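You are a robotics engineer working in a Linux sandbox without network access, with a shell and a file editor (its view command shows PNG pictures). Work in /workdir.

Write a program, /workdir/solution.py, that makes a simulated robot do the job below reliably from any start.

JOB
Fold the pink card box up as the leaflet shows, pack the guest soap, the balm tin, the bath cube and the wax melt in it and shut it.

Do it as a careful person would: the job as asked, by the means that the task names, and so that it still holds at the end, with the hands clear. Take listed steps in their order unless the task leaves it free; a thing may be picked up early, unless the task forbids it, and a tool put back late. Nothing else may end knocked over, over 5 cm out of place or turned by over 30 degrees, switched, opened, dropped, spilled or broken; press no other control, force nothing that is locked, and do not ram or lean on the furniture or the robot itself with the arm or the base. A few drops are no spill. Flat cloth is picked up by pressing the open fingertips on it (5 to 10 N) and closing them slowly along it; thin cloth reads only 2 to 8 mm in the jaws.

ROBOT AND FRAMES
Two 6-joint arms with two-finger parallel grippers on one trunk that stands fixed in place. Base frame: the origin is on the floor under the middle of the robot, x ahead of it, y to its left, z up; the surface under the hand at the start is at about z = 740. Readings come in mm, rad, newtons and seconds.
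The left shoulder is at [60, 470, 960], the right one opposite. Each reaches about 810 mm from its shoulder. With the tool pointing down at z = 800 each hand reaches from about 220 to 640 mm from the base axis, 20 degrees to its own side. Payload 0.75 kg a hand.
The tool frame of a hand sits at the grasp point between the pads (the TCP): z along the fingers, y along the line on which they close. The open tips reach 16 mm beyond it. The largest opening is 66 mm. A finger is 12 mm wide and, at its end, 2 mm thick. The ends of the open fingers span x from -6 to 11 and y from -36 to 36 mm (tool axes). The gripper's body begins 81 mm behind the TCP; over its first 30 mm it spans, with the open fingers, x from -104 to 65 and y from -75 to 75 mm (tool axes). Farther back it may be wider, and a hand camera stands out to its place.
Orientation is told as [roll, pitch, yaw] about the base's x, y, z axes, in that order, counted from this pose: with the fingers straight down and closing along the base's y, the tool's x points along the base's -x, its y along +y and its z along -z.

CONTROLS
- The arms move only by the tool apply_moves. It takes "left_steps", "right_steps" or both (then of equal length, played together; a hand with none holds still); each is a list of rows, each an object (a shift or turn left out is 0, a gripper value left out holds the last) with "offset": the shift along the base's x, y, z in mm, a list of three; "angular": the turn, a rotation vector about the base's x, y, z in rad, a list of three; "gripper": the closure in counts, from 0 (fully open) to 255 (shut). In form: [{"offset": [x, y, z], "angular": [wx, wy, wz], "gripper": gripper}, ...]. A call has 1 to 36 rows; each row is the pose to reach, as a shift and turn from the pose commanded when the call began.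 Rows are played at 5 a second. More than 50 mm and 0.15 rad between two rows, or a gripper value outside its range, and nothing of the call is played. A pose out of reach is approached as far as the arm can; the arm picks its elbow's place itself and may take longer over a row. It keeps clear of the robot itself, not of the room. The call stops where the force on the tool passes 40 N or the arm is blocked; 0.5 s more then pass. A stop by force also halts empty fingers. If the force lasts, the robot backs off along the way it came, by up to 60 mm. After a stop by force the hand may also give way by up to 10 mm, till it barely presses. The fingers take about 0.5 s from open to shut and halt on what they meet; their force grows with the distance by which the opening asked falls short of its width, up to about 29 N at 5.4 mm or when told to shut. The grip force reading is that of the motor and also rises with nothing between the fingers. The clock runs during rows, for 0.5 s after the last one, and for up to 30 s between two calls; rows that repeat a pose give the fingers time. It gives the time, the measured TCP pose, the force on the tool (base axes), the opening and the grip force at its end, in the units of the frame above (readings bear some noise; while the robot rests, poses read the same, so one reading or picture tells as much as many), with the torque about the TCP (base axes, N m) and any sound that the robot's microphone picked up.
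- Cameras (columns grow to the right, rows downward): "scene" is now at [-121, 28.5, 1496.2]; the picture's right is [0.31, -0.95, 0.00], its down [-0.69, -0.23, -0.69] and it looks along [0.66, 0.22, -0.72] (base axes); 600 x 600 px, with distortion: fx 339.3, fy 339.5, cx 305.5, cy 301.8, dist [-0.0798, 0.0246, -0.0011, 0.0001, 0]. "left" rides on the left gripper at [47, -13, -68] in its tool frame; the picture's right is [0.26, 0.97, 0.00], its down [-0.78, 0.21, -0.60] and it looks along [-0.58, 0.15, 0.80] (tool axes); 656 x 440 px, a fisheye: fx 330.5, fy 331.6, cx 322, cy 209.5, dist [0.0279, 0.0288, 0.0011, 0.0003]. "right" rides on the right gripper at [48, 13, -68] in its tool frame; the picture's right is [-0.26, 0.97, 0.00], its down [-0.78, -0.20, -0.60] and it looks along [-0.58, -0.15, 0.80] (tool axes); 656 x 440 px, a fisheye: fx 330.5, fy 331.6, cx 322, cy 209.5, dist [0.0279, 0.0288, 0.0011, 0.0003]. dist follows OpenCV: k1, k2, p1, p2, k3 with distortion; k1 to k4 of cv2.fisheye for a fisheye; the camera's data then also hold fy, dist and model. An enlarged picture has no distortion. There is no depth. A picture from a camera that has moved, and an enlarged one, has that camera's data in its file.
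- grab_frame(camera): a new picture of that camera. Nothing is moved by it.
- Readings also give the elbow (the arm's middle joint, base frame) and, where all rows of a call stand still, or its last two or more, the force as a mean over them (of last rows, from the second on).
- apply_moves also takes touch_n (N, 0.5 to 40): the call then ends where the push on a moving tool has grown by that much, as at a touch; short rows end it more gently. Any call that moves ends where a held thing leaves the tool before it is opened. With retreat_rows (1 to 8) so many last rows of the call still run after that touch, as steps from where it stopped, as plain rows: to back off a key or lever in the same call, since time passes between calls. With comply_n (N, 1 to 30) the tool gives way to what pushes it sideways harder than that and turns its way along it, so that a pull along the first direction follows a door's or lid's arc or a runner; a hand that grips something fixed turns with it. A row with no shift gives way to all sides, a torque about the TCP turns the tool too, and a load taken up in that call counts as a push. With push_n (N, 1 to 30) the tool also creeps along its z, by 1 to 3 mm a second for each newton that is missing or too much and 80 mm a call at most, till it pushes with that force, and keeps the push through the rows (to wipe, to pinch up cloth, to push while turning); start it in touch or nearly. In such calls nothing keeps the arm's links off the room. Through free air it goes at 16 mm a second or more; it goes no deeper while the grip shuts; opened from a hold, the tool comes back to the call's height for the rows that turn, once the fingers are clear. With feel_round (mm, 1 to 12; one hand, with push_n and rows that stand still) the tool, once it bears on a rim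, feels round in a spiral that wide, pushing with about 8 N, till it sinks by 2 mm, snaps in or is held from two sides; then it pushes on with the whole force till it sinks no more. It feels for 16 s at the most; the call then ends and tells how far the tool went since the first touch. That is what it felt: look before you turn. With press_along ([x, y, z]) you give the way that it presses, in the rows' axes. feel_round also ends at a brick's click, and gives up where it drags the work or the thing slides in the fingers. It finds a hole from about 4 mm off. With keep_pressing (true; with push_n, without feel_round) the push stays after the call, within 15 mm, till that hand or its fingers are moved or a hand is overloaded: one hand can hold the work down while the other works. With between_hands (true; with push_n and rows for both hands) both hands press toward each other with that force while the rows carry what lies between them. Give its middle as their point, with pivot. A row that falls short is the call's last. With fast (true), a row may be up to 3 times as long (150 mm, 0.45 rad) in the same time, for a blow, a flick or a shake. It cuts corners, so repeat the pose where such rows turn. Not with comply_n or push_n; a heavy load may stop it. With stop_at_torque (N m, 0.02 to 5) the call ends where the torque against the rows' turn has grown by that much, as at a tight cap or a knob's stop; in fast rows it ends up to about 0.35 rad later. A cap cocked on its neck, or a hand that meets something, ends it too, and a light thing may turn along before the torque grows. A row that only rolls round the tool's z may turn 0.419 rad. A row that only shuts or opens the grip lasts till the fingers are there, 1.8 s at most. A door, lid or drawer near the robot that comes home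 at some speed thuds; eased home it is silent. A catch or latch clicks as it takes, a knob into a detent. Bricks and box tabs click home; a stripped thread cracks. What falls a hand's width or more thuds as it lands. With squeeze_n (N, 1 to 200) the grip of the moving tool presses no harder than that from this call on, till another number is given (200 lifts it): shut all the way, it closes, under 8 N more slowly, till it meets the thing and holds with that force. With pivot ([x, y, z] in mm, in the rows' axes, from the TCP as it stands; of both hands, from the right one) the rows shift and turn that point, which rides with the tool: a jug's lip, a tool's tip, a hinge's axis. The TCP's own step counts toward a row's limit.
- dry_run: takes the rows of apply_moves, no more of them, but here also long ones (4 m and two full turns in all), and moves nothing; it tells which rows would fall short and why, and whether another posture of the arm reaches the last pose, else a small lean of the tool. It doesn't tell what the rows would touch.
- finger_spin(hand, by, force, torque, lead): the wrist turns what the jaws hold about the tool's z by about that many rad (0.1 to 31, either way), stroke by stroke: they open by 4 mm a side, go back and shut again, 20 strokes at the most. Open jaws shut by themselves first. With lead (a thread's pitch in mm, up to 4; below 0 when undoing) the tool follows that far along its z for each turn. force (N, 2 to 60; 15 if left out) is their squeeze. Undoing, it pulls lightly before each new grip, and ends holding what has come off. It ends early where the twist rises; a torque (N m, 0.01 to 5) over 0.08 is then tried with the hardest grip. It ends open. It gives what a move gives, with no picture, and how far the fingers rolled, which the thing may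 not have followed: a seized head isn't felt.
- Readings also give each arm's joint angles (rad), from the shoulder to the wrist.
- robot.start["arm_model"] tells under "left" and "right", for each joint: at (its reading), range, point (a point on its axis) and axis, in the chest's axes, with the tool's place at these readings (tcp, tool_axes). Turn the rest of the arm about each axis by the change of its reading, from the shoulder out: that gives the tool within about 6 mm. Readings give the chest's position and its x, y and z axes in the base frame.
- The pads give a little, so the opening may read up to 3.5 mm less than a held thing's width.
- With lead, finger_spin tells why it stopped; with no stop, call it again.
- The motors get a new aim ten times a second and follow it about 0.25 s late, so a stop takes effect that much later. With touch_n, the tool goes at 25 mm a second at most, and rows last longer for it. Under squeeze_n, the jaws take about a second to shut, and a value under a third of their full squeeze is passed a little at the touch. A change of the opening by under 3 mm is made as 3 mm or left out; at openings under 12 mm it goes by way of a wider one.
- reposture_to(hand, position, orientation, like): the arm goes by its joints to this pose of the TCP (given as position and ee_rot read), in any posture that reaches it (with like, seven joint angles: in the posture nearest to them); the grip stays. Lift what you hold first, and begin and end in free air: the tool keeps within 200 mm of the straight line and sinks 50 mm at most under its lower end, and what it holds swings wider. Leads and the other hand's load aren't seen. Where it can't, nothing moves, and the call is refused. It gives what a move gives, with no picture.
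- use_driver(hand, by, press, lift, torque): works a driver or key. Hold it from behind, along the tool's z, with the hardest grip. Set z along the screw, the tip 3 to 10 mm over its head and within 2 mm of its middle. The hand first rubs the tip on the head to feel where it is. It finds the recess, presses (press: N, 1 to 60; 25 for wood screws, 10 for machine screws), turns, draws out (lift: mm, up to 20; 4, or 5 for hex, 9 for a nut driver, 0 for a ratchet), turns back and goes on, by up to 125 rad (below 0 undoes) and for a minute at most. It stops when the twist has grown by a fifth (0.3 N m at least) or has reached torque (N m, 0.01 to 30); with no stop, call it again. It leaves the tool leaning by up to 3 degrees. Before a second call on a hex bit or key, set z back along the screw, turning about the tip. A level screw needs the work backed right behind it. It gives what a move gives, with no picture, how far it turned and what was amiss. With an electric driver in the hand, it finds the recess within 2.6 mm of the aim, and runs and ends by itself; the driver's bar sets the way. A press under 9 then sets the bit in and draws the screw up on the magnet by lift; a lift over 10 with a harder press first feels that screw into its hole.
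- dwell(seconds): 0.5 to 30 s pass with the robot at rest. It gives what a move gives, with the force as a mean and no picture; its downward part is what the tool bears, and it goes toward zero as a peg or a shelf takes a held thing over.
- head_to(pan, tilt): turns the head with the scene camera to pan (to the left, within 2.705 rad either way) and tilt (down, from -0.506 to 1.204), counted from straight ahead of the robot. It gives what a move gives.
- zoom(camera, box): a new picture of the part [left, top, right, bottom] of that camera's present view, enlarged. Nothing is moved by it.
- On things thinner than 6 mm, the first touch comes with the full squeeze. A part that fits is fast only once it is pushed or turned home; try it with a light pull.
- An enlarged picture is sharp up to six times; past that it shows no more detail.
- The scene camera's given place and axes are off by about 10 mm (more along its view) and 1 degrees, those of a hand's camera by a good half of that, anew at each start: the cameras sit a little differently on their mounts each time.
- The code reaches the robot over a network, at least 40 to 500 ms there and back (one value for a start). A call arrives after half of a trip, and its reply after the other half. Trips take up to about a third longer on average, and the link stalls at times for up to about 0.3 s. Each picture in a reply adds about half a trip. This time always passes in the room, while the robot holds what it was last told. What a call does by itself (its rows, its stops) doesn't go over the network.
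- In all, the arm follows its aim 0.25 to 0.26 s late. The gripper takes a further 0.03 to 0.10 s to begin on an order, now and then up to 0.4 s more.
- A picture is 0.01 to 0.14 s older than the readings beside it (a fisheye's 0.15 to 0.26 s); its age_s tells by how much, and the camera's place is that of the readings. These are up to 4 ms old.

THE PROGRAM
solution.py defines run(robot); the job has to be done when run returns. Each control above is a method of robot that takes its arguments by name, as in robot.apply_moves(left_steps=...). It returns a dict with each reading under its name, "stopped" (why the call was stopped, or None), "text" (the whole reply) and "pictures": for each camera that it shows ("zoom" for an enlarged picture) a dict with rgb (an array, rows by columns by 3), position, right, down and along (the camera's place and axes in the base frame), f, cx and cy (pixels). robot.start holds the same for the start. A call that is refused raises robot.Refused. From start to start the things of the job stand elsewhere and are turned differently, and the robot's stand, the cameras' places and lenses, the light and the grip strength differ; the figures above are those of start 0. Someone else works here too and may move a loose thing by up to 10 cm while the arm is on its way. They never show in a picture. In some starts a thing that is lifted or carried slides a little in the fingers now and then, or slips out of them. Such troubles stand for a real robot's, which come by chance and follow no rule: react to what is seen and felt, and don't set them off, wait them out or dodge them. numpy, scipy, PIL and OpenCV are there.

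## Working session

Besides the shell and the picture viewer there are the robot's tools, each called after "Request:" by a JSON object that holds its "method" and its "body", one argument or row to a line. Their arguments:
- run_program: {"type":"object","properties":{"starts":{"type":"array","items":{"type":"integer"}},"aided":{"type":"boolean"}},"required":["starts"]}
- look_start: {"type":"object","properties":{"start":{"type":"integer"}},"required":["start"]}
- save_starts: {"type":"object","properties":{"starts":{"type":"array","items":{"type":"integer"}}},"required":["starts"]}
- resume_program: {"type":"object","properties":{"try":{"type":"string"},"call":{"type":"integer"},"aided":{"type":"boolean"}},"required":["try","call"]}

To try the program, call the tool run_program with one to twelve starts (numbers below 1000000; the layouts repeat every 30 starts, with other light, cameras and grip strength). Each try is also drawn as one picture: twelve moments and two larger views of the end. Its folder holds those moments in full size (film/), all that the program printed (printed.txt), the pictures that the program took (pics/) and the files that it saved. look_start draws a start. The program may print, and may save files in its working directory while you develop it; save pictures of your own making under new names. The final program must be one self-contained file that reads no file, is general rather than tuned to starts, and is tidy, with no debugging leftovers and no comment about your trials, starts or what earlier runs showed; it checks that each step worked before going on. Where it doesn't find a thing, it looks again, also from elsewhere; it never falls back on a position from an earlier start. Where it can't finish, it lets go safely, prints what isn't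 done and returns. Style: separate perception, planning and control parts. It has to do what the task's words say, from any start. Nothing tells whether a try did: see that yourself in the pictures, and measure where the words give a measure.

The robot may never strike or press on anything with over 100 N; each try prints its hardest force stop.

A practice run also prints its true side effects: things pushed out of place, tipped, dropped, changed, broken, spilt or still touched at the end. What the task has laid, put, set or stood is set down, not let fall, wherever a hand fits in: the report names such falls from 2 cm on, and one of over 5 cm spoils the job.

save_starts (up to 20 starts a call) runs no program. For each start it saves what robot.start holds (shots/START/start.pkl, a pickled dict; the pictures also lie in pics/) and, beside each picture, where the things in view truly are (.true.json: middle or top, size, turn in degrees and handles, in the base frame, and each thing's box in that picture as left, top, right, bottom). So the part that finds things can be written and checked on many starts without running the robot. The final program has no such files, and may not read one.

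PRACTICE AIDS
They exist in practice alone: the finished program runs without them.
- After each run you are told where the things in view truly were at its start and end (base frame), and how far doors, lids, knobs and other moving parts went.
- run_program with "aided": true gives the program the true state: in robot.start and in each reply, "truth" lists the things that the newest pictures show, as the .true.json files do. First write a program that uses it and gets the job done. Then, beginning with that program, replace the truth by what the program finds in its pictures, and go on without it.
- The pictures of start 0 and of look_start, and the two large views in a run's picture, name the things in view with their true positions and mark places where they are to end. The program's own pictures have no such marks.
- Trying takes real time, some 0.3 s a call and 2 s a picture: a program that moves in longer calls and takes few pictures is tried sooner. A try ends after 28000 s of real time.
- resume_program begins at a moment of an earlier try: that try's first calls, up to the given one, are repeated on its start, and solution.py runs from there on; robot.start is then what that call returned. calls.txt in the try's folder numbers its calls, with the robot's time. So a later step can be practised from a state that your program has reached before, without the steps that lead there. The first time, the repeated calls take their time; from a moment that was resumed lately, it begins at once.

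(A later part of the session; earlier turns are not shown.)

Request:
{"method": "run_program", "body": {
  "starts": [247,248,249,250,251,252,253,254,255,256,257,258]
}}

```text
start 247: the program ran to its end; ended at 730 s after 319 calls; force stops 0; side effects: none; picture: runs/122_start247/film.png
truly, at the start (base frame, mm): pink card box middle [408.0, -66.0, 741.0], turned -180.0 degrees; guest soap middle [395.0, 257.0, 757.0], turned -91.0 degrees; pink card box inside top [408.0, -68.0, 743.0], turned -180.0 degrees; balm tin middle [461.0, 229.0, 755.0], turned -95.0 degrees; bath cube middle [529.0, 253.0, 758.0], turned -102.0 degrees; wax melt middle [595.0, 227.0, 755.0], turned -89.0 degrees; treat tray middle [493.0, 232.0, 745.0], turned -95.0 degrees; pink card box right side middle [286.0, -67.0, 741.0], turned to 0.0 degrees (shut 90.0, open 0.0); pink card box inner wall middle [408.0, 98.0, 741.0], turned to -0.0 degrees (shut 90.0, open 0.0); pink card box front wall middle [408.0, 41.0, 741.0], turned to -0.0 degrees (shut 90.0, open 0.0); pink card box right front ear middle [286.0, 40.0, 741.0], turned to -0.0 degrees (shut 90.0, open 0.0); pink card box wall top middle [408.0, 70.0, 741.0], turned to -0.0 degrees (shut 90.0, open 0.0); pink card box right back ear middle [287.0, -174.0, 741.0], turned to 0.0 degrees (shut 90.0, open 0.0); pink card box back wall middle [409.0, -174.0, 741.0], turned to -0.0 degrees (shut 90.0, open 0.0); pink card box left side middle [531.0, -66.0, 741.0], turned to 0.0 degrees (shut 90.0, open 0.0); pink card box left front ear middle [530.0, 42.0, 741.0], turned to -0.0 degrees (shut 90.0, open 0.0)
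truly, at the end (base frame, mm): pink card box middle [403.0, 4.0, 741.0], turned 158.0 degrees; balm tin middle [426.0, -42.0, 752.0], turned -118.0 degrees; wax melt middle [377.0, 46.0, 752.0], turned -114.0 degrees; treat tray middle [493.0, 232.0, 745.0], turned -95.0 degrees; purple t-shirt middle [625.0, 444.0, 780.0], its own corners (two of the hem, then the upper outer ends) [[621.0, 364.0, 746.0], [602.0, 439.0, 745.0], [723.0, 460.0, 745.0], [552.0, 383.0, 747.0]], the middle of its top edge [677.0, 534.0, 745.0], 17% lying open; returns basket middle [635.0, 435.0, 782.0], turned 0.0 degrees; blue jeans middle [631.0, -615.0, 780.0], its own corners (two of the hem, then the upper outer ends) [[500.0, -638.0, 785.0], [606.0, -714.0, 769.0], [710.0, -714.0, 746.0], [657.0, -616.0, 750.0]], the middle of its top edge [715.0, -629.0, 745.0], 22% lying open; orders basket middle [635.0, -615.0, 782.0], turned 0.0 degrees; pink card box wall top middle [432.0, 76.0, 793.0], turned to 81.4 degrees (shut 90.0, open 0.0); pink card box back wall middle [372.0, -73.0, 767.0], turned to 87.6 degrees (shut 90.0, open 0.0); pink card box front wall middle [434.0, 79.0, 767.0], turned to 89.6 degrees (shut 90.0, open 0.0); pink card box inner wall middle [431.0, 73.0, 768.0], turned to 98.4 degrees (shut 90.0, open 0.0); pink card box lid flap middle [429.0, 69.0, 768.0], turned to 85.3 degrees (shut 90.0, open 0.0); pink card box right side middle [313.0, 40.0, 767.0], turned to 89.5 degrees (shut 90.0, open 0.0); pink card box right back ear middle [311.0, -44.0, 767.0], turned to 89.7 degrees (shut 90.0, open 0.0); pink card box right lid wing middle [316.0, 34.0, 771.0], turned to 88.6 degrees (shut 90.0, open 0.0)
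truly, parts that move: pink card box right side turns from 90 (shut) to 0 (open) degrees: 0 at the start, 0 to 161.3 on the way, 89.5 at the end; pink card box inner wall turns from 90 (shut) to 0 (open) degrees: -0 at the start, -0 to 111.9 on the way, 98.4 at the end; pink card box front wall turns from 90 (shut) to 0 (open) degrees: -0 at the start, -0.1 to 92.5 on the way, 89.6 at the end; pink card box right front ear turns from 90 (shut) to 0 (open) degrees: -0 at the start, -78.8 to 148.7 on the way, 89.6 at the end; pink card box wall top turns from 90 (shut) to 0 (open) degrees: -0 at the start, -0.2 to 96.8 on the way, 81.4 at the end; pink card box right back ear turns from 90 (shut) to 0 (open) degrees: 0 at the start, -78.8 to 162.9 on the way, 89.7 at the end; pink card box back wall turns from 90 (shut) to 0 (open) degrees: -0 at the start, -2.6 to 87.6 on the way, 87.6 at the end; pink card box left side turns from 90 (shut) to 0 (open) degrees: 0 at the start, 0 to 160.6 on the way, 88.8 at the end

start 248: the program ran to its end; ended at 98 s after 40 calls; force stops 0; side effects: none; picture: runs/122_start248/film.png
truly, at the start (base frame, mm): pink card box middle [289.0, -251.0, 741.0], turned 125.0 degrees; guest soap middle [459.0, -39.0, 757.0], turned -30.0 degrees; pink card box inside top [288.0, -252.0, 743.0], turned 125.0 degrees; balm tin middle [515.0, 5.0, 755.0], turned -34.0 degrees; bath cube middle [527.0, 77.0, 758.0], turned -41.0 degrees; wax melt middle [581.0, 122.0, 755.0], turned -28.0 degrees; box leaflet middle [578.0, -449.0, 873.0], turned -129.0 degrees; pink card box left front ear middle [447.0, -289.0, 741.0], turned to -0.0 degrees (shut 90.0, open 0.0); pink card box left side middle [359.0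, -351.0, 741.0], turned to 0.0 degrees (shut 90.0, open 0.0); pink card box front wall middle [377.0, -190.0, 741.0], turned to -0.0 degrees (shut 90.0, open 0.0); pink card box right front ear middle [307.0, -90.0, 741.0], turned to -0.0 degrees (shut 90.0, open 0.0); pink card box wall top middle [401.0, -173.0, 741.0], turned to -0.0 degrees (shut 90.0, open 0.0); pink card box inner wall middle [424.0, -157.0, 741.0], turned to -0.0 degrees (shut 90.0, open 0.0); treat tray middle [528.0, 35.0, 745.0], turned -34.0 degrees; pink card box left back ear middle [272.0, -412.0, 741.0], turned to 0.0 degrees (shut 90.0, open 0.0); pink card box back wall middle [201.0, -313.0, 741.0], turned to -0.0 degrees (shut 90.0, open 0.0)
truly, at the end (base frame, mm): pink card box middle [289.0, -251.0, 741.0], turned 125.0 degrees; guest soap middle [459.0, -39.0, 757.0], turned -30.0 degrees; pink card box inside top [288.0, -252.0, 743.0], turned 125.0 degrees; balm tin middle [515.0, 5.0, 755.0], turned -34.0 degrees; bath cube middle [527.0, 77.0, 758.0], turned -41.0 degrees; wax melt middle [581.0, 122.0, 755.0], turned -28.0 degrees; pink card box left back ear middle [272.0, -412.0, 741.0], turned to 0.0 degrees (shut 90.0, open 0.0); pink card box left side middle [359.0, -351.0, 741.0], turned to 0.0 degrees (shut 90.0, open 0.0); pink card box left lid wing middle [179.0, -465.0, 741.0], turned to 0.0 degrees (shut 90.0, open 0.0); pink card box back wall middle [201.0, -313.0, 741.0], turned to -0.0 degrees (shut 90.0, open 0.0); box leaflet middle [578.0, -449.0, 873.0], turned -129.0 degrees; pink card box left front ear middle [447.0, -289.0, 741.0], turned to -0.0 degrees (shut 90.0, open 0.0); pink card box lid middle [118.0, -371.0, 741.0], turned to 0.0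 degrees (shut 90.0, open 0.0); pink card box front wall middle [377.0, -190.0, 741.0], turned to -0.0 degrees (shut 90.0, open 0.0); pink card box wall top middle [401.0, -173.0, 741.0], turned to -0.0 degrees (shut 90.0, open 0.0); pink card box right back ear middle [132.0, -212.0, 741.0], turned to 0.0 degrees (shut 90.0, open 0.0)
truly, parts that move: pink card box left front ear turns from 90 (shut) to 0 (open) degrees: -0 at the start, -0 to -0 on the way, -0 at the end; pink card box left side turns from 90 (shut) to 0 (open) degrees: 0 at the start, 0 to 0 on the way, 0 at the end; pink card box front wall turns from 90 (shut) to 0 (open) degrees: -0 at the start, -0 to -0 on the way, -0 at the end; pink card box right front ear turns from 90 (shut) to 0 (open) degrees: -0 at the start, -0 to -0 on the way, -0 at the end; pink card box wall top turns from 90 (shut) to 0 (open) degrees: -0 at the start, -0 to -0 on the way, -0 at the end; pink card box inner wall turns from 90 (shut) to 0 (open) degrees: -0 at the start, -0 to -0 on the way, -0 at the end; pink card box left back ear turns from 90 (shut) to 0 (open) degrees: 0 at the start, 0 to 0 on the way, 0 at the end; pink card box back wall turns from 90 (shut) to 0 (open) degrees: -0 at the start, -0 to -0 on the way, -0 at the end
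Not done: finding a free place on the table that both hands reach, and all that comes after it.

start 249: the program ran to its end; ended at 716 s after 315 calls; force stops 0; side effects: none; picture: runs/122_start249/film.png
truly, at the start (base frame, mm): pink card box middle [462.0, -11.0, 741.0], turned -174.0 degrees; guest soap middle [384.0, 289.0, 757.0], turned -83.0 degrees; pink card box inside top [462.0, -13.0, 743.0], turned -174.0 degrees; balm tin middle [453.0, 271.0, 755.0], turned -87.0 degrees; bath cube middle [517.0, 305.0, 758.0], turned -94.0 degrees; wax melt middle [586.0, 289.0, 755.0], turned -81.0 degrees; pink card box right side middle [340.0, -23.0, 741.0], turned to 0.0 degrees (shut 90.0, open 0.0); pink card box right back ear middle [352.0, -130.0, 741.0], turned to 0.0 degrees (shut 90.0, open 0.0); pink card box right front ear middle [330.0, 84.0, 741.0], turned to -0.0 degrees (shut 90.0, open 0.0); pink card box back wall middle [473.0, -118.0, 741.0], turned to -0.0 degrees (shut 90.0, open 0.0); pink card box front wall middle [451.0, 96.0, 741.0], turned to -0.0 degrees (shut 90.0, open 0.0); pink card box wall top middle [448.0, 125.0, 741.0], turned to -0.0 degrees (shut 90.0, open 0.0); pink card box inner wall middle [445.0, 153.0, 741.0], turned to -0.0 degrees (shut 90.0, open 0.0); pink card box right lid wing middle [373.0, -234.0, 741.0], turned to 0.0 degrees (shut 90.0, open 0.0); treat tray middle [485.0, 279.0, 745.0], turned -87.0 degrees; pink card box lid middle [483.0, -219.0, 741.0], turned to 0.0 degrees (shut 90.0, open 0.0)
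truly, at the end (base frame, mm): pink card box middle [406.0, 1.0, 741.0], turned 156.0 degrees; wax melt middle [384.0, 46.0, 752.0], turned -114.0 degrees; treat tray middle [485.0, 279.0, 745.0], turned -87.0 degrees; purple t-shirt middle [675.0, 494.0, 780.0], its own corners (two of the hem, then the upper outer ends) [[671.0, 414.0, 746.0], [652.0, 489.0, 745.0], [773.0, 510.0, 745.0], [602.0, 433.0, 747.0]], the middle of its top edge [727.0, 584.0, 745.0], 17% lying open; pink card box wall top middle [437.0, 73.0, 793.0], turned to 79.3 degrees (shut 90.0, open 0.0); blue jeans middle [681.0, -565.0, 780.0], its own corners (two of the hem, then the upper outer ends) [[550.0, -588.0, 785.0], [656.0, -664.0, 769.0], [760.0, -664.0, 746.0], [707.0, -566.0, 750.0]], the middle of its top edge [765.0, -579.0, 745.0], 22% lying open; returns basket middle [685.0, 485.0, 782.0], turned 0.0 degrees; orders basket middle [685.0, -565.0, 782.0], turned 0.0 degrees; pink card box front wall middle [439.0, 76.0, 767.0], turned to 89.5 degrees (shut 90.0, open 0.0); pink card box back wall middle [373.0, -75.0, 767.0], turned to 87.5 degrees (shut 90.0, open 0.0); pink card box inner wall middle [436.0, 69.0, 769.0], turned to 99.8 degrees (shut 90.0, open 0.0); pink card box lid flap middle [434.0, 65.0, 771.0], turned to 87.1 degrees (shut 90.0, open 0.0); pink card box right side middle [317.0, 40.0, 767.0], turned to 89.3 degrees (shut 90.0, open 0.0); pink card box right lid wing middle [319.0, 35.0, 773.0], turned to 87.9 degrees (shut 90.0, open 0.0); pink card box right back ear middle [312.0, -43.0, 767.0], turned to 89.7 degrees (shut 90.0, open 0.0)
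truly, parts that move: pink card box right side turns from 90 (shut) to 0 (open) degrees: 0 at the start, 0 to 159.6 on the way, 89.3 at the end; pink card box right back ear turns from 90 (shut) to 0 (open) degrees: 0 at the start, -71.1 to 162.7 on the way, 89.7 at the end; pink card box right front ear turns from 90 (shut) to 0 (open) degrees: -0 at the start, -71.1 to 150.6 on the way, 89.6 at the end; pink card box back wall turns from 90 (shut) to 0 (open) degrees: -0 at the start, -3.6 to 87.5 on the way, 87.5 at the end; pink card box front wall turns from 90 (shut) to 0 (open) degrees: -0 at the start, -0 to 92.3 on the way, 89.5 at the end; pink card box wall top turns from 90 (shut) to 0 (open) degrees: -0 at the start, -0.1 to 94.3 on the way, 79.3 at the end; pink card box inner wall turns from 90 (shut) to 0 (open) degrees: -0 at the start, -0 to 111.7 on the way, 99.8 at the end; pink card box right lid wing turns from 90 (shut) to 0 (open) degrees: 0 at the start, 0 to 169.1 on the way, 87.9 at the end

start 250: the program ran to its end; ended at 1060 s after 430 calls; force stops 0; side effects: none; picture: runs/122_start250/film.png
truly, at the start (base frame, mm): pink card box middle [436.0, -37.0, 741.0], turned 176.0 degrees; guest soap middle [401.0, 294.0, 757.0], turned -95.0 degrees; pink card box inside top [436.0, -39.0, 743.0], turned 176.0 degrees; balm tin middle [465.0, 262.0, 755.0], turned -99.0 degrees; bath cube middle [534.0, 281.0, 758.0], turned -106.0 degrees; wax melt middle [599.0, 251.0, 755.0], turned -93.0 degrees; pink card box right side middle [314.0, -28.0, 741.0], turned to -0.0 degrees (shut 90.0, open 0.0); pink card box right front ear middle [322.0, 79.0, 741.0], turned to -0.0 degrees (shut 90.0, open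 0.0); pink card box right back ear middle [307.0, -135.0, 741.0], turned to 0.0 degrees (shut 90.0, open 0.0); treat tray middle [497.0, 263.0, 745.0], turned -99.0 degrees; pink card box front wall middle [444.0, 70.0, 741.0], turned to -0.0 degrees (shut 90.0, open 0.0); pink card box back wall middle [428.0, -144.0, 741.0], turned to -0.0 degrees (shut 90.0, open 0.0); pink card box wall top middle [446.0, 99.0, 741.0], turned to -0.0 degrees (shut 90.0, open 0.0); pink card box inner wall middle [448.0, 127.0, 741.0], turned to -0.0 degrees (shut 90.0, open 0.0); pink card box right lid wing middle [309.0, -241.0, 741.0], turned to 0.0 degrees (shut 90.0, open 0.0); pink card box lid middle [421.0, -246.0, 741.0], turned to 0.0 degrees (shut 90.0, open 0.0)
truly, at the end (base frame, mm): pink card box middle [406.0, 10.0, 741.0], turned 158.0 degrees; wax melt middle [377.0, 55.0, 752.0], turned -118.0 degrees; treat tray middle [497.0, 263.0, 745.0], turned -99.0 degrees; blue jeans middle [681.0, -565.0, 780.0], its own corners (two of the hem, then the upper outer ends) [[550.0, -588.0, 785.0], [656.0, -664.0, 769.0], [760.0, -664.0, 746.0], [707.0, -566.0, 750.0]], the middle of its top edge [765.0, -579.0, 745.0], 22% lying open; purple t-shirt middle [675.0, 494.0, 780.0], its own corners (two of the hem, then the upper outer ends) [[671.0, 414.0, 746.0], [652.0, 489.0, 745.0], [773.0, 510.0, 745.0], [602.0, 433.0, 747.0]], the middle of its top edge [727.0, 584.0, 745.0], 17% lying open; pink card box wall top middle [435.0, 82.0, 793.0], turned to 81.4 degrees (shut 90.0, open 0.0); orders basket middle [685.0, -565.0, 782.0], turned 0.0 degrees; pink card box front wall middle [437.0, 86.0, 767.0], turned to 89.6 degrees (shut 90.0, open 0.0); pink card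 box back wall middle [374.0, -67.0, 767.0], turned to 87.5 degrees (shut 90.0, open 0.0); returns basket middle [685.0, 485.0, 782.0], turned 0.0 degrees; pink card box inner wall middle [434.0, 79.0, 768.0], turned to 99.1 degrees (shut 90.0, open 0.0); pink card box lid flap middle [432.0, 75.0, 770.0], turned to 85.6 degrees (shut 90.0, open 0.0); pink card box right side middle [316.0, 46.0, 767.0], turned to 89.3 degrees (shut 90.0, open 0.0); pink card box right lid wing middle [318.0, 41.0, 772.0], turned to 87.9 degrees (shut 90.0, open 0.0); pink card box right back ear middle [313.0, -37.0, 767.0], turned to 89.7 degrees (shut 90.0, open 0.0)
truly, parts that move: pink card box right side turns from 90 (shut) to 0 (open) degrees: -0 at the start, -0 to 159.7 on the way, 89.3 at the end; pink card box right front ear turns from 90 (shut) to 0 (open) degrees: -0 at the start, -71.6 to 144.8 on the way, 89.6 at the end; pink card box right back ear turns from 90 (shut) to 0 (open) degrees: 0 at the start, -71.6 to 162.7 on the way, 89.7 at the end; pink card box front wall turns from 90 (shut) to 0 (open) degrees: -0 at the start, -0.1 to 92.1 on the way, 89.6 at the end; pink card box back wall turns from 90 (shut) to 0 (open) degrees: -0 at the start, -2.9 to 87.5 on the way, 87.5 at the end; pink card box wall top turns from 90 (shut) to 0 (open) degrees: -0 at the start, -0.4 to 97.2 on the way, 81.4 at the end; pink card box inner wall turns from 90 (shut) to 0 (open) degrees: -0 at the start, -0 to 111.2 on the way, 99.1 at the end; pink card box right lid wing turns from 90 (shut) to 0 (open) degrees: 0 at the start, 0 to 167.3 on the way, 87.9 at the end

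start 251: the program ran to its end; ended at 758 s after 305 calls; force stops 0; side effects: none; picture: runs/122_start251/film.png
truly, at the start (base frame, mm): pink card box middle [440.0, -47.0, 741.0], turned 160.0 degrees; guest soap middle [343.0, 299.0, 757.0], turned -92.0 degrees; pink card box inside top [439.0, -49.0, 743.0], turned 160.0 degrees; balm tin middle [408.0, 270.0, 755.0], turned -96.0 degrees; bath cube middle [477.0, 293.0, 758.0], turned -103.0 degrees; wax melt middle [543.0, 265.0, 755.0], turned -90.0 degrees; treat tray middle [441.0, 272.0, 745.0], turned -96.0 degrees; pink card box right side middle [325.0, -5.0, 741.0], turned to 0.0 degrees (shut 90.0, open 0.0); pink card box right back ear middle [288.0, -105.0, 741.0], turned to 0.0 degrees (shut 90.0, open 0.0); pink card box right front ear middle [362.0, 96.0, 741.0], turned to -0.0 degrees (shut 90.0, open 0.0); pink card box back wall middle [403.0, -148.0, 741.0], turned to -0.0 degrees (shut 90.0, open 0.0); pink card box right lid wing middle [262.0, -208.0, 741.0], turned to 0.0 degrees (shut 90.0, open 0.0); pink card box inner wall middle [497.0, 107.0, 741.0], turned to -0.0 degrees (shut 90.0, open 0.0); pink card box front wall middle [477.0, 54.0, 741.0], turned to -0.0 degrees (shut 90.0, open 0.0); pink card box wall top middle [487.0, 81.0, 741.0], turned to -0.0 degrees (shut 90.0, open 0.0); pink card box lid middle [367.0, -243.0, 741.0], turned to -0.0 degrees (shut 90.0, open 0.0)
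truly, at the end (base frame, mm): pink card box middle [413.0, 0.0, 741.0], turned 157.0 degrees; wax melt middle [387.0, 45.0, 752.0], turned -116.0 degrees; treat tray middle [441.0, 272.0, 745.0], turned -96.0 degrees; purple t-shirt middle [625.0, 494.0, 780.0], its own corners (two of the hem, then the upper outer ends) [[621.0, 414.0, 746.0], [602.0, 489.0, 745.0], [723.0, 510.0, 745.0], [552.0, 433.0, 747.0]], the middle of its top edge [677.0, 584.0, 745.0], 17% lying open; blue jeans middle [631.0, -565.0, 780.0], its own corners (two of the hem, then the upper outer ends) [[500.0, -588.0, 785.0], [606.0, -664.0, 769.0], [710.0, -664.0, 746.0], [657.0, -566.0, 750.0]], the middle of its top edge [715.0, -579.0, 745.0], 22% lying open; orders basket middle [635.0, -565.0, 782.0], turned 0.0 degrees; returns basket middle [635.0, 485.0, 782.0], turned 0.0 degrees; pink card box wall top middle [444.0, 72.0, 793.0], turned to 80.1 degrees (shut 90.0, open 0.0); pink card box back wall middle [380.0, -76.0, 767.0], turned to 87.6 degrees (shut 90.0, open 0.0); pink card box front wall middle [445.0, 75.0, 767.0], turned to 89.5 degrees (shut 90.0, open 0.0); pink card box inner wall middle [442.0, 68.0, 769.0], turned to 99.0 degrees (shut 90.0, open 0.0); pink card box lid flap middle [441.0, 64.0, 768.0], turned to 86.3 degrees (shut 90.0, open 0.0); pink card box right side middle [324.0, 38.0, 767.0], turned to 89.4 degrees (shut 90.0, open 0.0); pink card box right lid wing middle [326.0, 33.0, 771.0], turned to 88.6 degrees (shut 90.0, open 0.0); pink card box right back ear middle [319.0, -45.0, 767.0], turned to 89.4 degrees (shut 90.0, open 0.0)
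truly, parts that move: pink card box right side turns from 90 (shut) to 0 (open) degrees: 0 at the start, 0 to 160.3 on the way, 89.4 at the end; pink card box right back ear turns from 90 (shut) to 0 (open) degrees: 0 at the start, -75.2 to 162.6 on the way, 89.4 at the end; pink card box right front ear turns from 90 (shut) to 0 (open) degrees: -0 at the start, -75.3 to 148.7 on the way, 89.6 at the end; pink card box back wall turns from 90 (shut) to 0 (open) degrees: -0 at the start, -2.6 to 90.5 on the way, 87.6 at the end; pink card box right lid wing turns from 90 (shut) to 0 (open) degrees: 0 at the start, 0 to 170 on the way, 88.6 at the end; pink card box inner wall turns from 90 (shut) to 0 (open) degrees: -0 at the start, -0 to 109.9 on the way, 99 at the end; pink card box front wall turns from 90 (shut) to 0 (open) degrees: -0 at the start, -0 to 92.2 on the way, 89.5 at the end; pink card box wall top turns from 90 (shut) to 0 (open) degrees: -0 at the start, -0.2 to 96.6 on the way, 80.1 at the end

start 252: the program ran to its end; ended at 409 s after 163 calls; force stops 0; side effects: treat box back is still touched; treat box is still touched; picture: runs/122_start252/film.png
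truly, at the start (base frame, mm): pink card box middle [406.0, -98.0, 741.0], turned 161.0 degrees; guest soap middle [349.0, 233.0, 757.0], turned -88.0 degrees; pink card box inside top [405.0, -100.0, 743.0], turned 161.0 degrees; balm tin middle [416.0, 209.0, 755.0], turned -92.0 degrees; bath cube middle [483.0, 236.0, 758.0], turned -99.0 degrees; wax melt middle [550.0, 214.0, 755.0], turned -86.0 degrees; treat tray middle [448.0, 214.0, 745.0], turned -92.0 degrees; pink card box right side middle [291.0, -57.0, 741.0], turned to 0.0 degrees (shut 90.0, open 0.0); pink card box right back ear middle [256.0, -158.0, 741.0], turned to 0.0 degrees (shut 90.0, open 0.0); pink card box back wall middle [370.0, -199.0, 741.0], turned to -0.0 degrees (shut 90.0, open 0.0); pink card box right front ear middle [327.0, 44.0, 741.0], turned to -0.0 degrees (shut 90.0, open 0.0); pink card box inner wall middle [461.0, 57.0, 741.0], turned to -0.0 degrees (shut 90.0, open 0.0); pink card box front wall middle [442.0, 3.0, 741.0], turned to -0.0 degrees (shut 90.0, open 0.0); pink card box wall top middle [451.0, 31.0, 741.0], turned to -0.0 degrees (shut 90.0, open 0.0); pink card box left side middle [521.0, -138.0, 741.0], turned to 0.0 degrees (shut 90.0, open 0.0); pink card box right lid wing middle [230.0, -261.0, 741.0], turned to 0.0 degrees (shut 90.0, open 0.0)
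truly, at the end (base frame, mm): pink card box middle [328.0, 516.0, 1001.0], turned 179.0 degrees; guest soap middle [349.0, 233.0, 757.0], turned -88.0 degrees; balm tin middle [416.0, 209.0, 755.0], turned -92.0 degrees; bath cube middle [483.0, 236.0, 758.0], turned -99.0 degrees; wax melt middle [550.0, 214.0, 755.0], turned -86.0 degrees; pink card box back wall middle [326.0, 446.0, 920.0], turned to -3.9 degrees (shut 90.0, open 0.0); pink card box lid middle [323.0, 360.0, 869.0], turned to 28.0 degrees (shut 90.0, open 0.0); pink card box right back ear middle [211.0, 432.0, 946.0], turned to -39.5 degrees (shut 90.0, open 0.0); pink card box left back ear middle [442.0, 430.0, 938.0], turned to -35.2 degrees (shut 90.0, open 0.0); pink card box right side middle [232.0, 498.0, 1020.0], turned to 88.5 degrees (shut 90.0, open 0.0); pink card box left side middle [428.0, 496.0, 1015.0], turned to 82.5 degrees (shut 90.0, open 0.0); pink card box right lid wing middle [212.0, 359.0, 870.0], turned to 0.1 degrees (shut 90.0, open 0.0); pink card box left lid wing middle [435.0, 356.0, 864.0], turned to 0.2 degrees (shut 90.0, open 0.0); pink card box right front ear middle [262.0, 554.0, 1083.0], turned to 76.9 degrees (shut 90.0, open 0.0); pink card box left front ear middle [402.0, 551.0, 1081.0], turned to 77.7 degrees (shut 90.0, open 0.0); pink card box lid flap middle [321.0, 271.0, 829.0], turned to 1.2 degrees (shut 90.0, open 0.0)
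truly, parts that move: pink card box right side turns from 90 (shut) to 0 (open) degrees: 0 at the start, 0 to 161.4 on the way, 88.5 at the end; pink card box right back ear turns from 90 (shut) to 0 (open) degrees: 0 at the start, -78.8 to 2.3 on the way, -39.5 at the end; pink card box back wall turns from 90 (shut) to 0 (open) degrees: -0 at the start, -4.5 to 1.2 on the way, -3.9 at the end; pink card box right front ear turns from 90 (shut) to 0 (open) degrees: -0 at the start, -78.8 to 147.3 on the way, 76.9 at the end; pink card box inner wall turns from 90 (shut) to 0 (open) degrees: -0 at the start, -0 to 0.3 on the way, 0.1 at the end; pink card box front wall turns from 90 (shut) to 0 (open) degrees: -0 at the start, -0.2 to 0.6 on the way, 0 at the end; pink card box wall top turns from 90 (shut) to 0 (open) degrees: -0 at the start, -0.1 to -0 on the way, -0 at the end; pink card box left side turns from 90 (shut) to 0 (open) degrees: 0 at the start, 0 to 160.2 on the way, 82.5 at the end
Not done: finding the carton again, and all that comes after it.

start 253: the program ran to its end; ended at 823 s after 321 calls; force stops 0; side effects: none; picture: runs/122_start253/film.png
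truly, at the start (base frame, mm): pink card box middle [438.0, -22.0, 741.0], turned -161.0 degrees; guest soap middle [393.0, 297.0, 757.0], turned -84.0 degrees; pink card box inside top [439.0, -23.0, 743.0], turned -161.0 degrees; balm tin middle [461.0, 277.0, 755.0], turned -88.0 degrees; bath cube middle [526.0, 310.0, 758.0], turned -95.0 degrees; wax melt middle [595.0, 292.0, 755.0], turned -82.0 degrees; pink card box right side middle [323.0, -62.0, 741.0], turned to 0.0 degrees (shut 90.0, open 0.0); pink card box right front ear middle [287.0, 40.0, 741.0], turned to -0.0 degrees (shut 90.0, open 0.0); pink card box front wall middle [403.0, 80.0, 741.0], turned to -0.0 degrees (shut 90.0, open 0.0); pink card box wall top middle [393.0, 107.0, 741.0], turned to -0.0 degrees (shut 90.0, open 0.0); pink card box inner wall middle [384.0, 134.0, 741.0], turned to 0.0 degrees (shut 90.0, open 0.0); pink card box right back ear middle [358.0, -163.0, 741.0], turned to 0.0 degrees (shut 90.0, open 0.0); pink card box back wall middle [474.0, -123.0, 741.0], turned to -0.0 degrees (shut 90.0, open 0.0); treat tray middle [493.0, 284.0, 745.0], turned -88.0 degrees; pink card box left side middle [553.0, 19.0, 741.0], turned to 0.0 degrees (shut 90.0, open 0.0); pink card box left front ear middle [518.0, 120.0, 741.0], turned to -0.0 degrees (shut 90.0, open 0.0)
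truly, at the end (base frame, mm): pink card box middle [408.0, 0.0, 741.0], turned 157.0 degrees; wax melt middle [380.0, 44.0, 752.0], turned -114.0 degrees; treat tray middle [493.0, 284.0, 745.0], turned -88.0 degrees; purple t-shirt middle [675.0, 494.0, 780.0], its own corners (two of the hem, then the upper outer ends) [[671.0, 414.0, 746.0], [652.0, 489.0, 745.0], [773.0, 510.0, 745.0], [602.0, 433.0, 747.0]], the middle of its top edge [727.0, 584.0, 745.0], 17% lying open; blue jeans middle [681.0, -565.0, 780.0], its own corners (two of the hem, then the upper outer ends) [[550.0, -588.0, 785.0], [656.0, -664.0, 769.0], [760.0, -664.0, 746.0], [707.0, -566.0, 750.0]], the middle of its top edge [765.0, -579.0, 745.0], 22% lying open; pink card box wall top middle [438.0, 72.0, 793.0], turned to 80.3 degrees (shut 90.0, open 0.0); orders basket middle [685.0, -565.0, 782.0], turned 0.0 degrees; pink card box front wall middle [439.0, 75.0, 767.0], turned to 89.6 degrees (shut 90.0, open 0.0); returns basket middle [685.0, 485.0, 782.0], turned 0.0 degrees; pink card box back wall middle [375.0, -76.0, 767.0], turned to 87.5 degrees (shut 90.0, open 0.0); pink card box inner wall middle [437.0, 69.0, 769.0], turned to 99.5 degrees (shut 90.0, open 0.0); pink card box lid flap middle [435.0, 65.0, 770.0], turned to 86.2 degrees (shut 90.0, open 0.0); pink card box right side middle [318.0, 37.0, 767.0], turned to 89.3 degrees (shut 90.0, open 0.0); pink card box right lid wing middle [321.0, 32.0, 772.0], turned to 89.1 degrees (shut 90.0, open 0.0); pink card box right back ear middle [314.0, -46.0, 767.0], turned to 89.7 degrees (shut 90.0, open 0.0)
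truly, parts that move: pink card box right side turns from 90 (shut) to 0 (open) degrees: 0 at the start, 0 to 160.7 on the way, 89.3 at the end; pink card box right front ear turns from 90 (shut) to 0 (open) degrees: -0 at the start, -77.1 to 148.8 on the way, 89.6 at the end; pink card box front wall turns from 90 (shut) to 0 (open) degrees: -0 at the start, -0.1 to 91.9 on the way, 89.6 at the end; pink card box wall top turns from 90 (shut) to 0 (open) degrees: -0 at the start, -0.1 to 97.4 on the way, 80.3 at the end; pink card box inner wall turns from 90 (shut) to 0 (open) degrees: 0 at the start, 0 to 111.7 on the way, 99.5 at the end; pink card box right back ear turns from 90 (shut) to 0 (open) degrees: 0 at the start, -77 to 163 on the way, 89.7 at the end; pink card box back wall turns from 90 (shut) to 0 (open) degrees: -0 at the start, -3.2 to 87.5 on the way, 87.5 at the end; pink card box left side turns from 90 (shut) to 0 (open) degrees: 0 at the start, 0 to 160.8 on the way, 89.5 at the end

start 254: the program ran to its end; ended at 720 s after 306 calls; force stops 0; side effects: none; picture: runs/122_start254/film.png
truly, at the start (base frame, mm): pink card box middle [395.0, -88.0, 741.0], turned -161.0 degrees; guest soap middle [331.0, 253.0, 757.0], turned -91.0 degrees; pink card box inside top [396.0, -89.0, 743.0], turned -161.0 degrees; balm tin middle [397.0, 226.0, 755.0], turned -95.0 degrees; bath cube middle [465.0, 250.0, 758.0], turned -102.0 degrees; wax melt middle [531.0, 225.0, 755.0], turned -89.0 degrees; treat tray middle [429.0, 229.0, 745.0], turned -95.0 degrees; pink card box right front ear middle [245.0, -26.0, 741.0], turned to -0.0 degrees (shut 90.0, open 0.0); pink card box front wall middle [360.0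, 14.0, 741.0], turned to -0.0 degrees (shut 90.0, open 0.0); pink card box wall top middle [351.0, 41.0, 741.0], turned to -0.0 degrees (shut 90.0, open 0.0); pink card box inner wall middle [342.0, 68.0, 741.0], turned to -0.0 degrees (shut 90.0, open 0.0); purple t-shirt middle [625.0, 444.0, 780.0], its own corners (two of the hem, then the upper outer ends) [[621.0, 364.0, 746.0], [602.0, 439.0, 745.0], [723.0, 460.0, 745.0], [552.0, 383.0, 747.0]], the middle of its top edge [677.0, 534.0, 745.0], 17% lying open; pink card box right side middle [280.0, -127.0, 741.0], turned to 0.0 degrees (shut 90.0, open 0.0); returns basket middle [635.0, 435.0, 782.0], turned 0.0 degrees; pink card box left front ear middle [476.0, 54.0, 741.0], turned to -0.0 degrees (shut 90.0, open 0.0); pink card box right back ear middle [315.0, -228.0, 741.0], turned to 0.0 degrees (shut 90.0, open 0.0)
truly, at the end (base frame, mm): pink card box middle [409.0, 0.0, 741.0], turned 157.0 degrees; wax melt middle [382.0, 46.0, 752.0], turned -113.0 degrees; treat tray middle [429.0, 229.0, 745.0], turned -95.0 degrees; purple t-shirt middle [625.0, 444.0, 780.0], its own corners (two of the hem, then the upper outer ends) [[621.0, 364.0, 746.0], [602.0, 439.0, 745.0], [723.0, 460.0, 745.0], [552.0, 383.0, 747.0]], the middle of its top edge [677.0, 534.0, 745.0], 17% lying open; returns basket middle [635.0, 435.0, 782.0], turned 0.0 degrees; blue jeans middle [631.0, -615.0, 780.0], its own corners (two of the hem, then the upper outer ends) [[500.0, -638.0, 785.0], [606.0, -714.0, 769.0], [710.0, -714.0, 746.0], [657.0, -616.0, 750.0]], the middle of its top edge [715.0, -629.0, 745.0], 22% lying open; orders basket middle [635.0, -615.0, 782.0], turned 0.0 degrees; pink card box wall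 top middle [439.0, 72.0, 793.0], turned to 80.1 degrees (shut 90.0, open 0.0); pink card box back wall middle [377.0, -77.0, 767.0], turned to 87.5 degrees (shut 90.0, open 0.0); pink card box front wall middle [440.0, 75.0, 767.0], turned to 89.5 degrees (shut 90.0, open 0.0); pink card box inner wall middle [437.0, 69.0, 769.0], turned to 99.0 degrees (shut 90.0, open 0.0); pink card box lid flap middle [435.0, 65.0, 771.0], turned to 87.0 degrees (shut 90.0, open 0.0); pink card box right side middle [319.0, 37.0, 767.0], turned to 89.3 degrees (shut 90.0, open 0.0); pink card box right lid wing middle [321.0, 32.0, 772.0], turned to 87.9 degrees (shut 90.0, open 0.0); pink card box right back ear middle [315.0, -46.0, 767.0], turned to 89.7 degrees (shut 90.0, open 0.0)
truly, parts that move: pink card box right front ear turns from 90 (shut) to 0 (open) degrees: -0 at the start, -75.6 to 149.2 on the way, 89.6 at the end; pink card box front wall turns from 90 (shut) to 0 (open) degrees: -0 at the start, -0.2 to 92.2 on the way, 89.5 at the end; pink card box wall top turns from 90 (shut) to 0 (open) degrees: -0 at the start, -0.1 to 96.5 on the way, 80.1 at the end; pink card box inner wall turns from 90 (shut) to 0 (open) degrees: -0 at the start, -0 to 110.9 on the way, 99 at the end; pink card box right side turns from 90 (shut) to 0 (open) degrees: 0 at the start, 0 to 160.6 on the way, 89.3 at the end; pink card box left front ear turns from 90 (shut) to 0 (open) degrees: -0 at the start, -72.6 to 149.5 on the way, 89.6 at the end; pink card box right back ear turns from 90 (shut) to 0 (open) degrees: 0 at the start, -75.6 to 162.8 on the way, 89.7 at the end; pink card box right lid wing turns from 90 (shut) to 0 (open) degrees: 0 at the start, 0 to 168.2 on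 the way, 87.9 at the end

start 255: the program ran to its end; ended at 799 s after 307 calls; force stops 0; side effects: none; picture: runs/122_start255/film.png
truly, at the start (base frame, mm): pink card box middle [459.0, -57.0, 741.0], turned -174.0 degrees; guest soap middle [348.0, 268.0, 757.0], turned -85.0 degrees; pink card box inside top [459.0, -59.0, 743.0], turned -174.0 degrees; balm tin middle [416.0, 248.0, 755.0], turned -89.0 degrees; bath cube middle [482.0, 279.0, 758.0], turned -96.0 degrees; wax melt middle [550.0, 261.0, 755.0], turned -83.0 degrees; treat tray middle [448.0, 255.0, 745.0], turned -89.0 degrees; pink card box inner wall middle [442.0, 107.0, 741.0], turned to -0.0 degrees (shut 90.0, open 0.0); pink card box right side middle [338.0, -70.0, 741.0], turned to 0.0 degrees (shut 90.0, open 0.0); pink card box right front ear middle [327.0, 37.0, 741.0], turned to -0.0 degrees (shut 90.0, open 0.0); pink card box wall top middle [445.0, 78.0, 741.0], turned to -0.0 degrees (shut 90.0, open 0.0); pink card box front wall middle [448.0, 50.0, 741.0], turned to -0.0 degrees (shut 90.0, open 0.0); pink card box right back ear middle [349.0, -176.0, 741.0], turned to 0.0 degrees (shut 90.0, open 0.0); pink card box left front ear middle [570.0, 62.0, 741.0], turned to -0.0 degrees (shut 90.0, open 0.0); purple t-shirt middle [625.0, 494.0, 780.0], its own corners (two of the hem, then the upper outer ends) [[621.0, 414.0, 746.0], [602.0, 489.0, 745.0], [723.0, 510.0, 745.0], [552.0, 433.0, 747.0]], the middle of its top edge [677.0, 584.0, 745.0], 17% lying open; pink card box back wall middle [470.0, -164.0, 741.0], turned to -0.0 degrees (shut 90.0, open 0.0)
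truly, at the end (base frame, mm): pink card box middle [411.0, 2.0, 741.0], turned 157.0 degrees; wax melt middle [386.0, 46.0, 752.0], turned -114.0 degrees; treat tray middle [448.0, 255.0, 745.0], turned -89.0 degrees; purple t-shirt middle [625.0, 494.0, 780.0], its own corners (two of the hem, then the upper outer ends) [[621.0, 414.0, 746.0], [602.0, 489.0, 745.0], [723.0, 510.0, 745.0], [552.0, 433.0, 747.0]], the middle of its top edge [677.0, 584.0, 745.0], 17% lying open; blue jeans middle [631.0, -565.0, 780.0], its own corners (two of the hem, then the upper outer ends) [[500.0, -588.0, 785.0], [606.0, -664.0, 769.0], [710.0, -664.0, 746.0], [657.0, -566.0, 750.0]], the middle of its top edge [715.0, -579.0, 745.0], 22% lying open; returns basket middle [635.0, 485.0, 782.0], turned 0.0 degrees; orders basket middle [635.0, -565.0, 782.0], turned 0.0 degrees; pink card box wall top middle [441.0, 74.0, 793.0], turned to 81.6 degrees (shut 90.0, open 0.0); pink card box front wall middle [443.0, 77.0, 767.0], turned to 89.6 degrees (shut 90.0, open 0.0); pink card box back wall middle [378.0, -74.0, 767.0], turned to 87.5 degrees (shut 90.0, open 0.0); pink card box inner wall middle [440.0, 71.0, 768.0], turned to 98.8 degrees (shut 90.0, open 0.0); pink card box lid flap middle [438.0, 67.0, 771.0], turned to 85.7 degrees (shut 90.0, open 0.0); pink card box right side middle [322.0, 40.0, 767.0], turned to 89.3 degrees (shut 90.0, open 0.0); pink card box right lid wing middle [324.0, 35.0, 772.0], turned to 87.9 degrees (shut 90.0, open 0.0); pink card box right back ear middle [317.0, -43.0, 767.0], turned to 89.7 degrees (shut 90.0, open 0.0)
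truly, parts that move: pink card box inner wall turns from 90 (shut) to 0 (open) degrees: -0 at the start, -0 to 110.9 on the way, 98.8 at the end; pink card box right side turns from 90 (shut) to 0 (open) degrees: 0 at the start, 0 to 161 on the way, 89.3 at the end; pink card box right front ear turns from 90 (shut) to 0 (open) degrees: -0 at the start, -77.9 to 150.1 on the way, 89.6 at the end; pink card box wall top turns from 90 (shut) to 0 (open) degrees: -0 at the start, -0.1 to 97.3 on the way, 81.6 at the end; pink card box front wall turns from 90 (shut) to 0 (open) degrees: -0 at the start, -0 to 92.1 on the way, 89.6 at the end; pink card box right back ear turns from 90 (shut) to 0 (open) degrees: 0 at the start, -77.9 to 162.3 on the way, 89.7 at the end; pink card box left front ear turns from 90 (shut) to 0 (open) degrees: -0 at the start, -77.2 to 149.4 on the way, 89.6 at the end; pink card box back wall turns from 90 (shut) to 0 (open) degrees: -0 at the start, -2.5 to 87.5 on the way, 87.5 at the end

start 256: the program ran to its end; ended at 352 s after 143 calls; force stops 0; side effects: none; picture: runs/122_start256/film.png
truly, at the start (base frame, mm): pink card box middle [434.0, -85.0, 741.0], turned 167.0 degrees; guest soap middle [338.0, 232.0, 757.0], turned -85.0 degrees; pink card box inside top [434.0, -87.0, 743.0], turned 167.0 degrees; balm tin middle [406.0, 212.0, 755.0], turned -89.0 degrees; bath cube middle [472.0, 243.0, 758.0], turned -96.0 degrees; wax melt middle [540.0, 225.0, 755.0], turned -83.0 degrees; treat tray middle [438.0, 219.0, 745.0], turned -89.0 degrees; pink card box right side middle [315.0, -59.0, 741.0], turned to 0.0 degrees (shut 90.0, open 0.0); pink card box right front ear middle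 [338.0, 46.0, 741.0], turned to -0.0 degrees (shut 90.0, open 0.0); pink card box right back ear middle [292.0, -163.0, 741.0], turned to 0.0 degrees (shut 90.0, open 0.0); pink card box inner wall middle [470.0, 75.0, 741.0], turned to -0.0 degrees (shut 90.0, open 0.0); pink card box front wall middle [457.0, 20.0, 741.0], turned to -0.0 degrees (shut 90.0, open 0.0); pink card box back wall middle [411.0, -190.0, 741.0], turned to -0.0 degrees (shut 90.0, open 0.0); pink card box wall top middle [464.0, 48.0, 741.0], turned to -0.0 degrees (shut 90.0, open 0.0); pink card box left side middle [553.0, -112.0, 741.0], turned to 0.0 degrees (shut 90.0, open 0.0); pink card box right lid wing middle [279.0, -268.0, 741.0], turned to 0.0 degrees (shut 90.0, open 0.0)
truly, at the end (base frame, mm): pink card box middle [366.0, -63.0, 742.0], turned -153.0 degrees; guest soap middle [337.0, 240.0, 757.0], turned -86.0 degrees; pink card box inside top [367.0, -64.0, 743.0], turned -153.0 degrees; balm tin middle [405.0, 217.0, 755.0], turned -90.0 degrees; bath cube middle [471.0, 247.0, 758.0], turned -97.0 degrees; wax melt middle [539.0, 227.0, 755.0], turned -84.0 degrees; pink card box right lid wing middle [363.0, -298.0, 770.0], turned to 0.1 degrees (shut 90.0, open 0.0); pink card box lid flap middle [503.0, -325.0, 803.0], turned to 1.1 degrees (shut 90.0, open 0.0); pink card box lid middle [461.0, -244.0, 768.0], turned to 20.6 degrees (shut 90.0, open 0.0); pink card box right back ear middle [310.0, -205.0, 766.0], turned to -38.4 degrees (shut 90.0, open 0.0); treat tray middle [437.0, 223.0, 745.0], turned -90.0 degrees; purple t-shirt middle [625.0, 444.0, 780.0], its own corners (two of the hem, then the upper outer ends) [[621.0, 364.0, 746.0], [602.0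, 439.0, 745.0], [723.0, 460.0, 745.0], [552.0, 383.0, 747.0]], the middle of its top edge [677.0, 534.0, 745.0], 17% lying open; returns basket middle [635.0, 435.0, 782.0], turned 0.0 degrees; pink card box back wall middle [416.0, -158.0, 742.0], turned to -0.0 degrees (shut 90.0, open 0.0); blue jeans middle [631.0, -615.0, 780.0], its own corners (two of the hem, then the upper outer ends) [[500.0, -638.0, 785.0], [606.0, -714.0, 769.0], [710.0, -714.0, 746.0], [657.0, -616.0, 750.0]], the middle of its top edge [715.0, -629.0, 745.0], 22% lying open; pink card box left lid wing middle [561.0, -195.0, 770.0], turned to 0.1 degrees (shut 90.0, open 0.0)
truly, parts that move: pink card box right side turns from 90 (shut) to 0 (open) degrees: 0 at the start, 0 to 161.4 on the way, 86.1 at the end; pink card box right front ear turns from 90 (shut) to 0 (open) degrees: -0 at the start, -78.9 to 94 on the way, 51.2 at the end; pink card box right back ear turns from 90 (shut) to 0 (open) degrees: 0 at the start, -78.9 to 1.4 on the way, -38.4 at the end; pink card box inner wall turns from 90 (shut) to 0 (open) degrees: -0 at the start, -0 to 2.1 on the way, 0.9 at the end; pink card box front wall turns from 90 (shut) to 0 (open) degrees: -0 at the start, -0 to 2.1 on the way, 0.2 at the end; pink card box back wall turns from 90 (shut) to 0 (open) degrees: -0 at the start, -2.7 to 5.1 on the way, -0 at the end; pink card box wall top turns from 90 (shut) to 0 (open) degrees: -0 at the start, -0.1 to 2.2 on the way, 0.8 at the end; pink card box left side turns from 90 (shut) to 0 (open) degrees: 0 at the start, 0 to 160.8 on the way, 82.9 at the end
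Not done: folding the near front ear, and all that comes after it.

start 257: the program ran to its end; ended at 443 s after 171 calls; force stops 0; side effects: treat box back is still touched; treat box is still touched; picture: runs/122_start257/film.png
truly, at the start (base frame, mm): pink card box middle [472.0, -157.0, 741.0], turned -177.0 degrees; guest soap middle [338.0, 247.0, 757.0], turned -83.0 degrees; pink card box inside top [472.0, -159.0, 743.0], turned -177.0 degrees; balm tin middle [407.0, 228.0, 755.0], turned -87.0 degrees; bath cube middle [472.0, 262.0, 758.0], turned -94.0 degrees; wax melt middle [540.0, 245.0, 755.0], turned -81.0 degrees; pink card box right front ear middle [345.0, -57.0, 741.0], turned to -0.0 degrees (shut 90.0, open 0.0); treat tray middle [439.0, 236.0, 745.0], turned -87.0 degrees; pink card box right side middle [350.0, -164.0, 741.0], turned to 0.0 degrees (shut 90.0, open 0.0); pink card box inner wall middle [463.0, 7.0, 741.0], turned to -0.0 degrees (shut 90.0, open 0.0); pink card box front wall middle [466.0, -50.0, 741.0], turned to -0.0 degrees (shut 90.0, open 0.0); pink card box wall top middle [465.0, -21.0, 741.0], turned to -0.0 degrees (shut 90.0, open 0.0); pink card box right back ear middle [357.0, -271.0, 741.0], turned to 0.0 degrees (shut 90.0, open 0.0); pink card box back wall middle [478.0, -264.0, 741.0], turned to -0.0 degrees (shut 90.0, open 0.0)
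truly, at the end (base frame, mm): pink card box middle [311.0, 519.0, 998.0], turned -179.0 degrees; guest soap middle [336.0, 261.0, 757.0], turned -86.0 degrees; balm tin middle [403.0, 239.0, 755.0], turned -90.0 degrees; bath cube middle [469.0, 269.0, 758.0], turned -97.0 degrees; wax melt middle [537.0, 249.0, 755.0], turned -84.0 degrees; pink card box back wall middle [309.0, 448.0, 918.0], turned to -4.0 degrees (shut 90.0, open 0.0); pink card box lid middle [309.0, 362.0, 867.0], turned to 28.0 degrees (shut 90.0, open 0.0); pink card box right back ear middle [195.0, 432.0, 945.0], turned to -38.9 degrees (shut 90.0, open 0.0); pink card box left back ear middle [426.0, 435.0, 936.0], turned to -35.6 degrees (shut 90.0, open 0.0); pink card box right side middle [215.0, 499.0, 1019.0], turned to 88.6 degrees (shut 90.0, open 0.0); pink card box left side middle [411.0, 501.0, 1012.0], turned to 83.6 degrees (shut 90.0, open 0.0); pink card box right lid wing middle [197.0, 358.0, 870.0], turned to 0.4 degrees (shut 90.0, open 0.0); pink card box left lid wing middle [420.0, 361.0, 862.0], turned to 0.2 degrees (shut 90.0, open 0.0); pink card box right front ear middle [245.0, 556.0, 1081.0], turned to 77.6 degrees (shut 90.0, open 0.0); pink card box lid flap middle [308.0, 273.0, 828.0], turned to 1.3 degrees (shut 90.0, open 0.0); pink card box left front ear middle [384.0, 556.0, 1078.0], turned to 77.7 degrees (shut 90.0, open 0.0)
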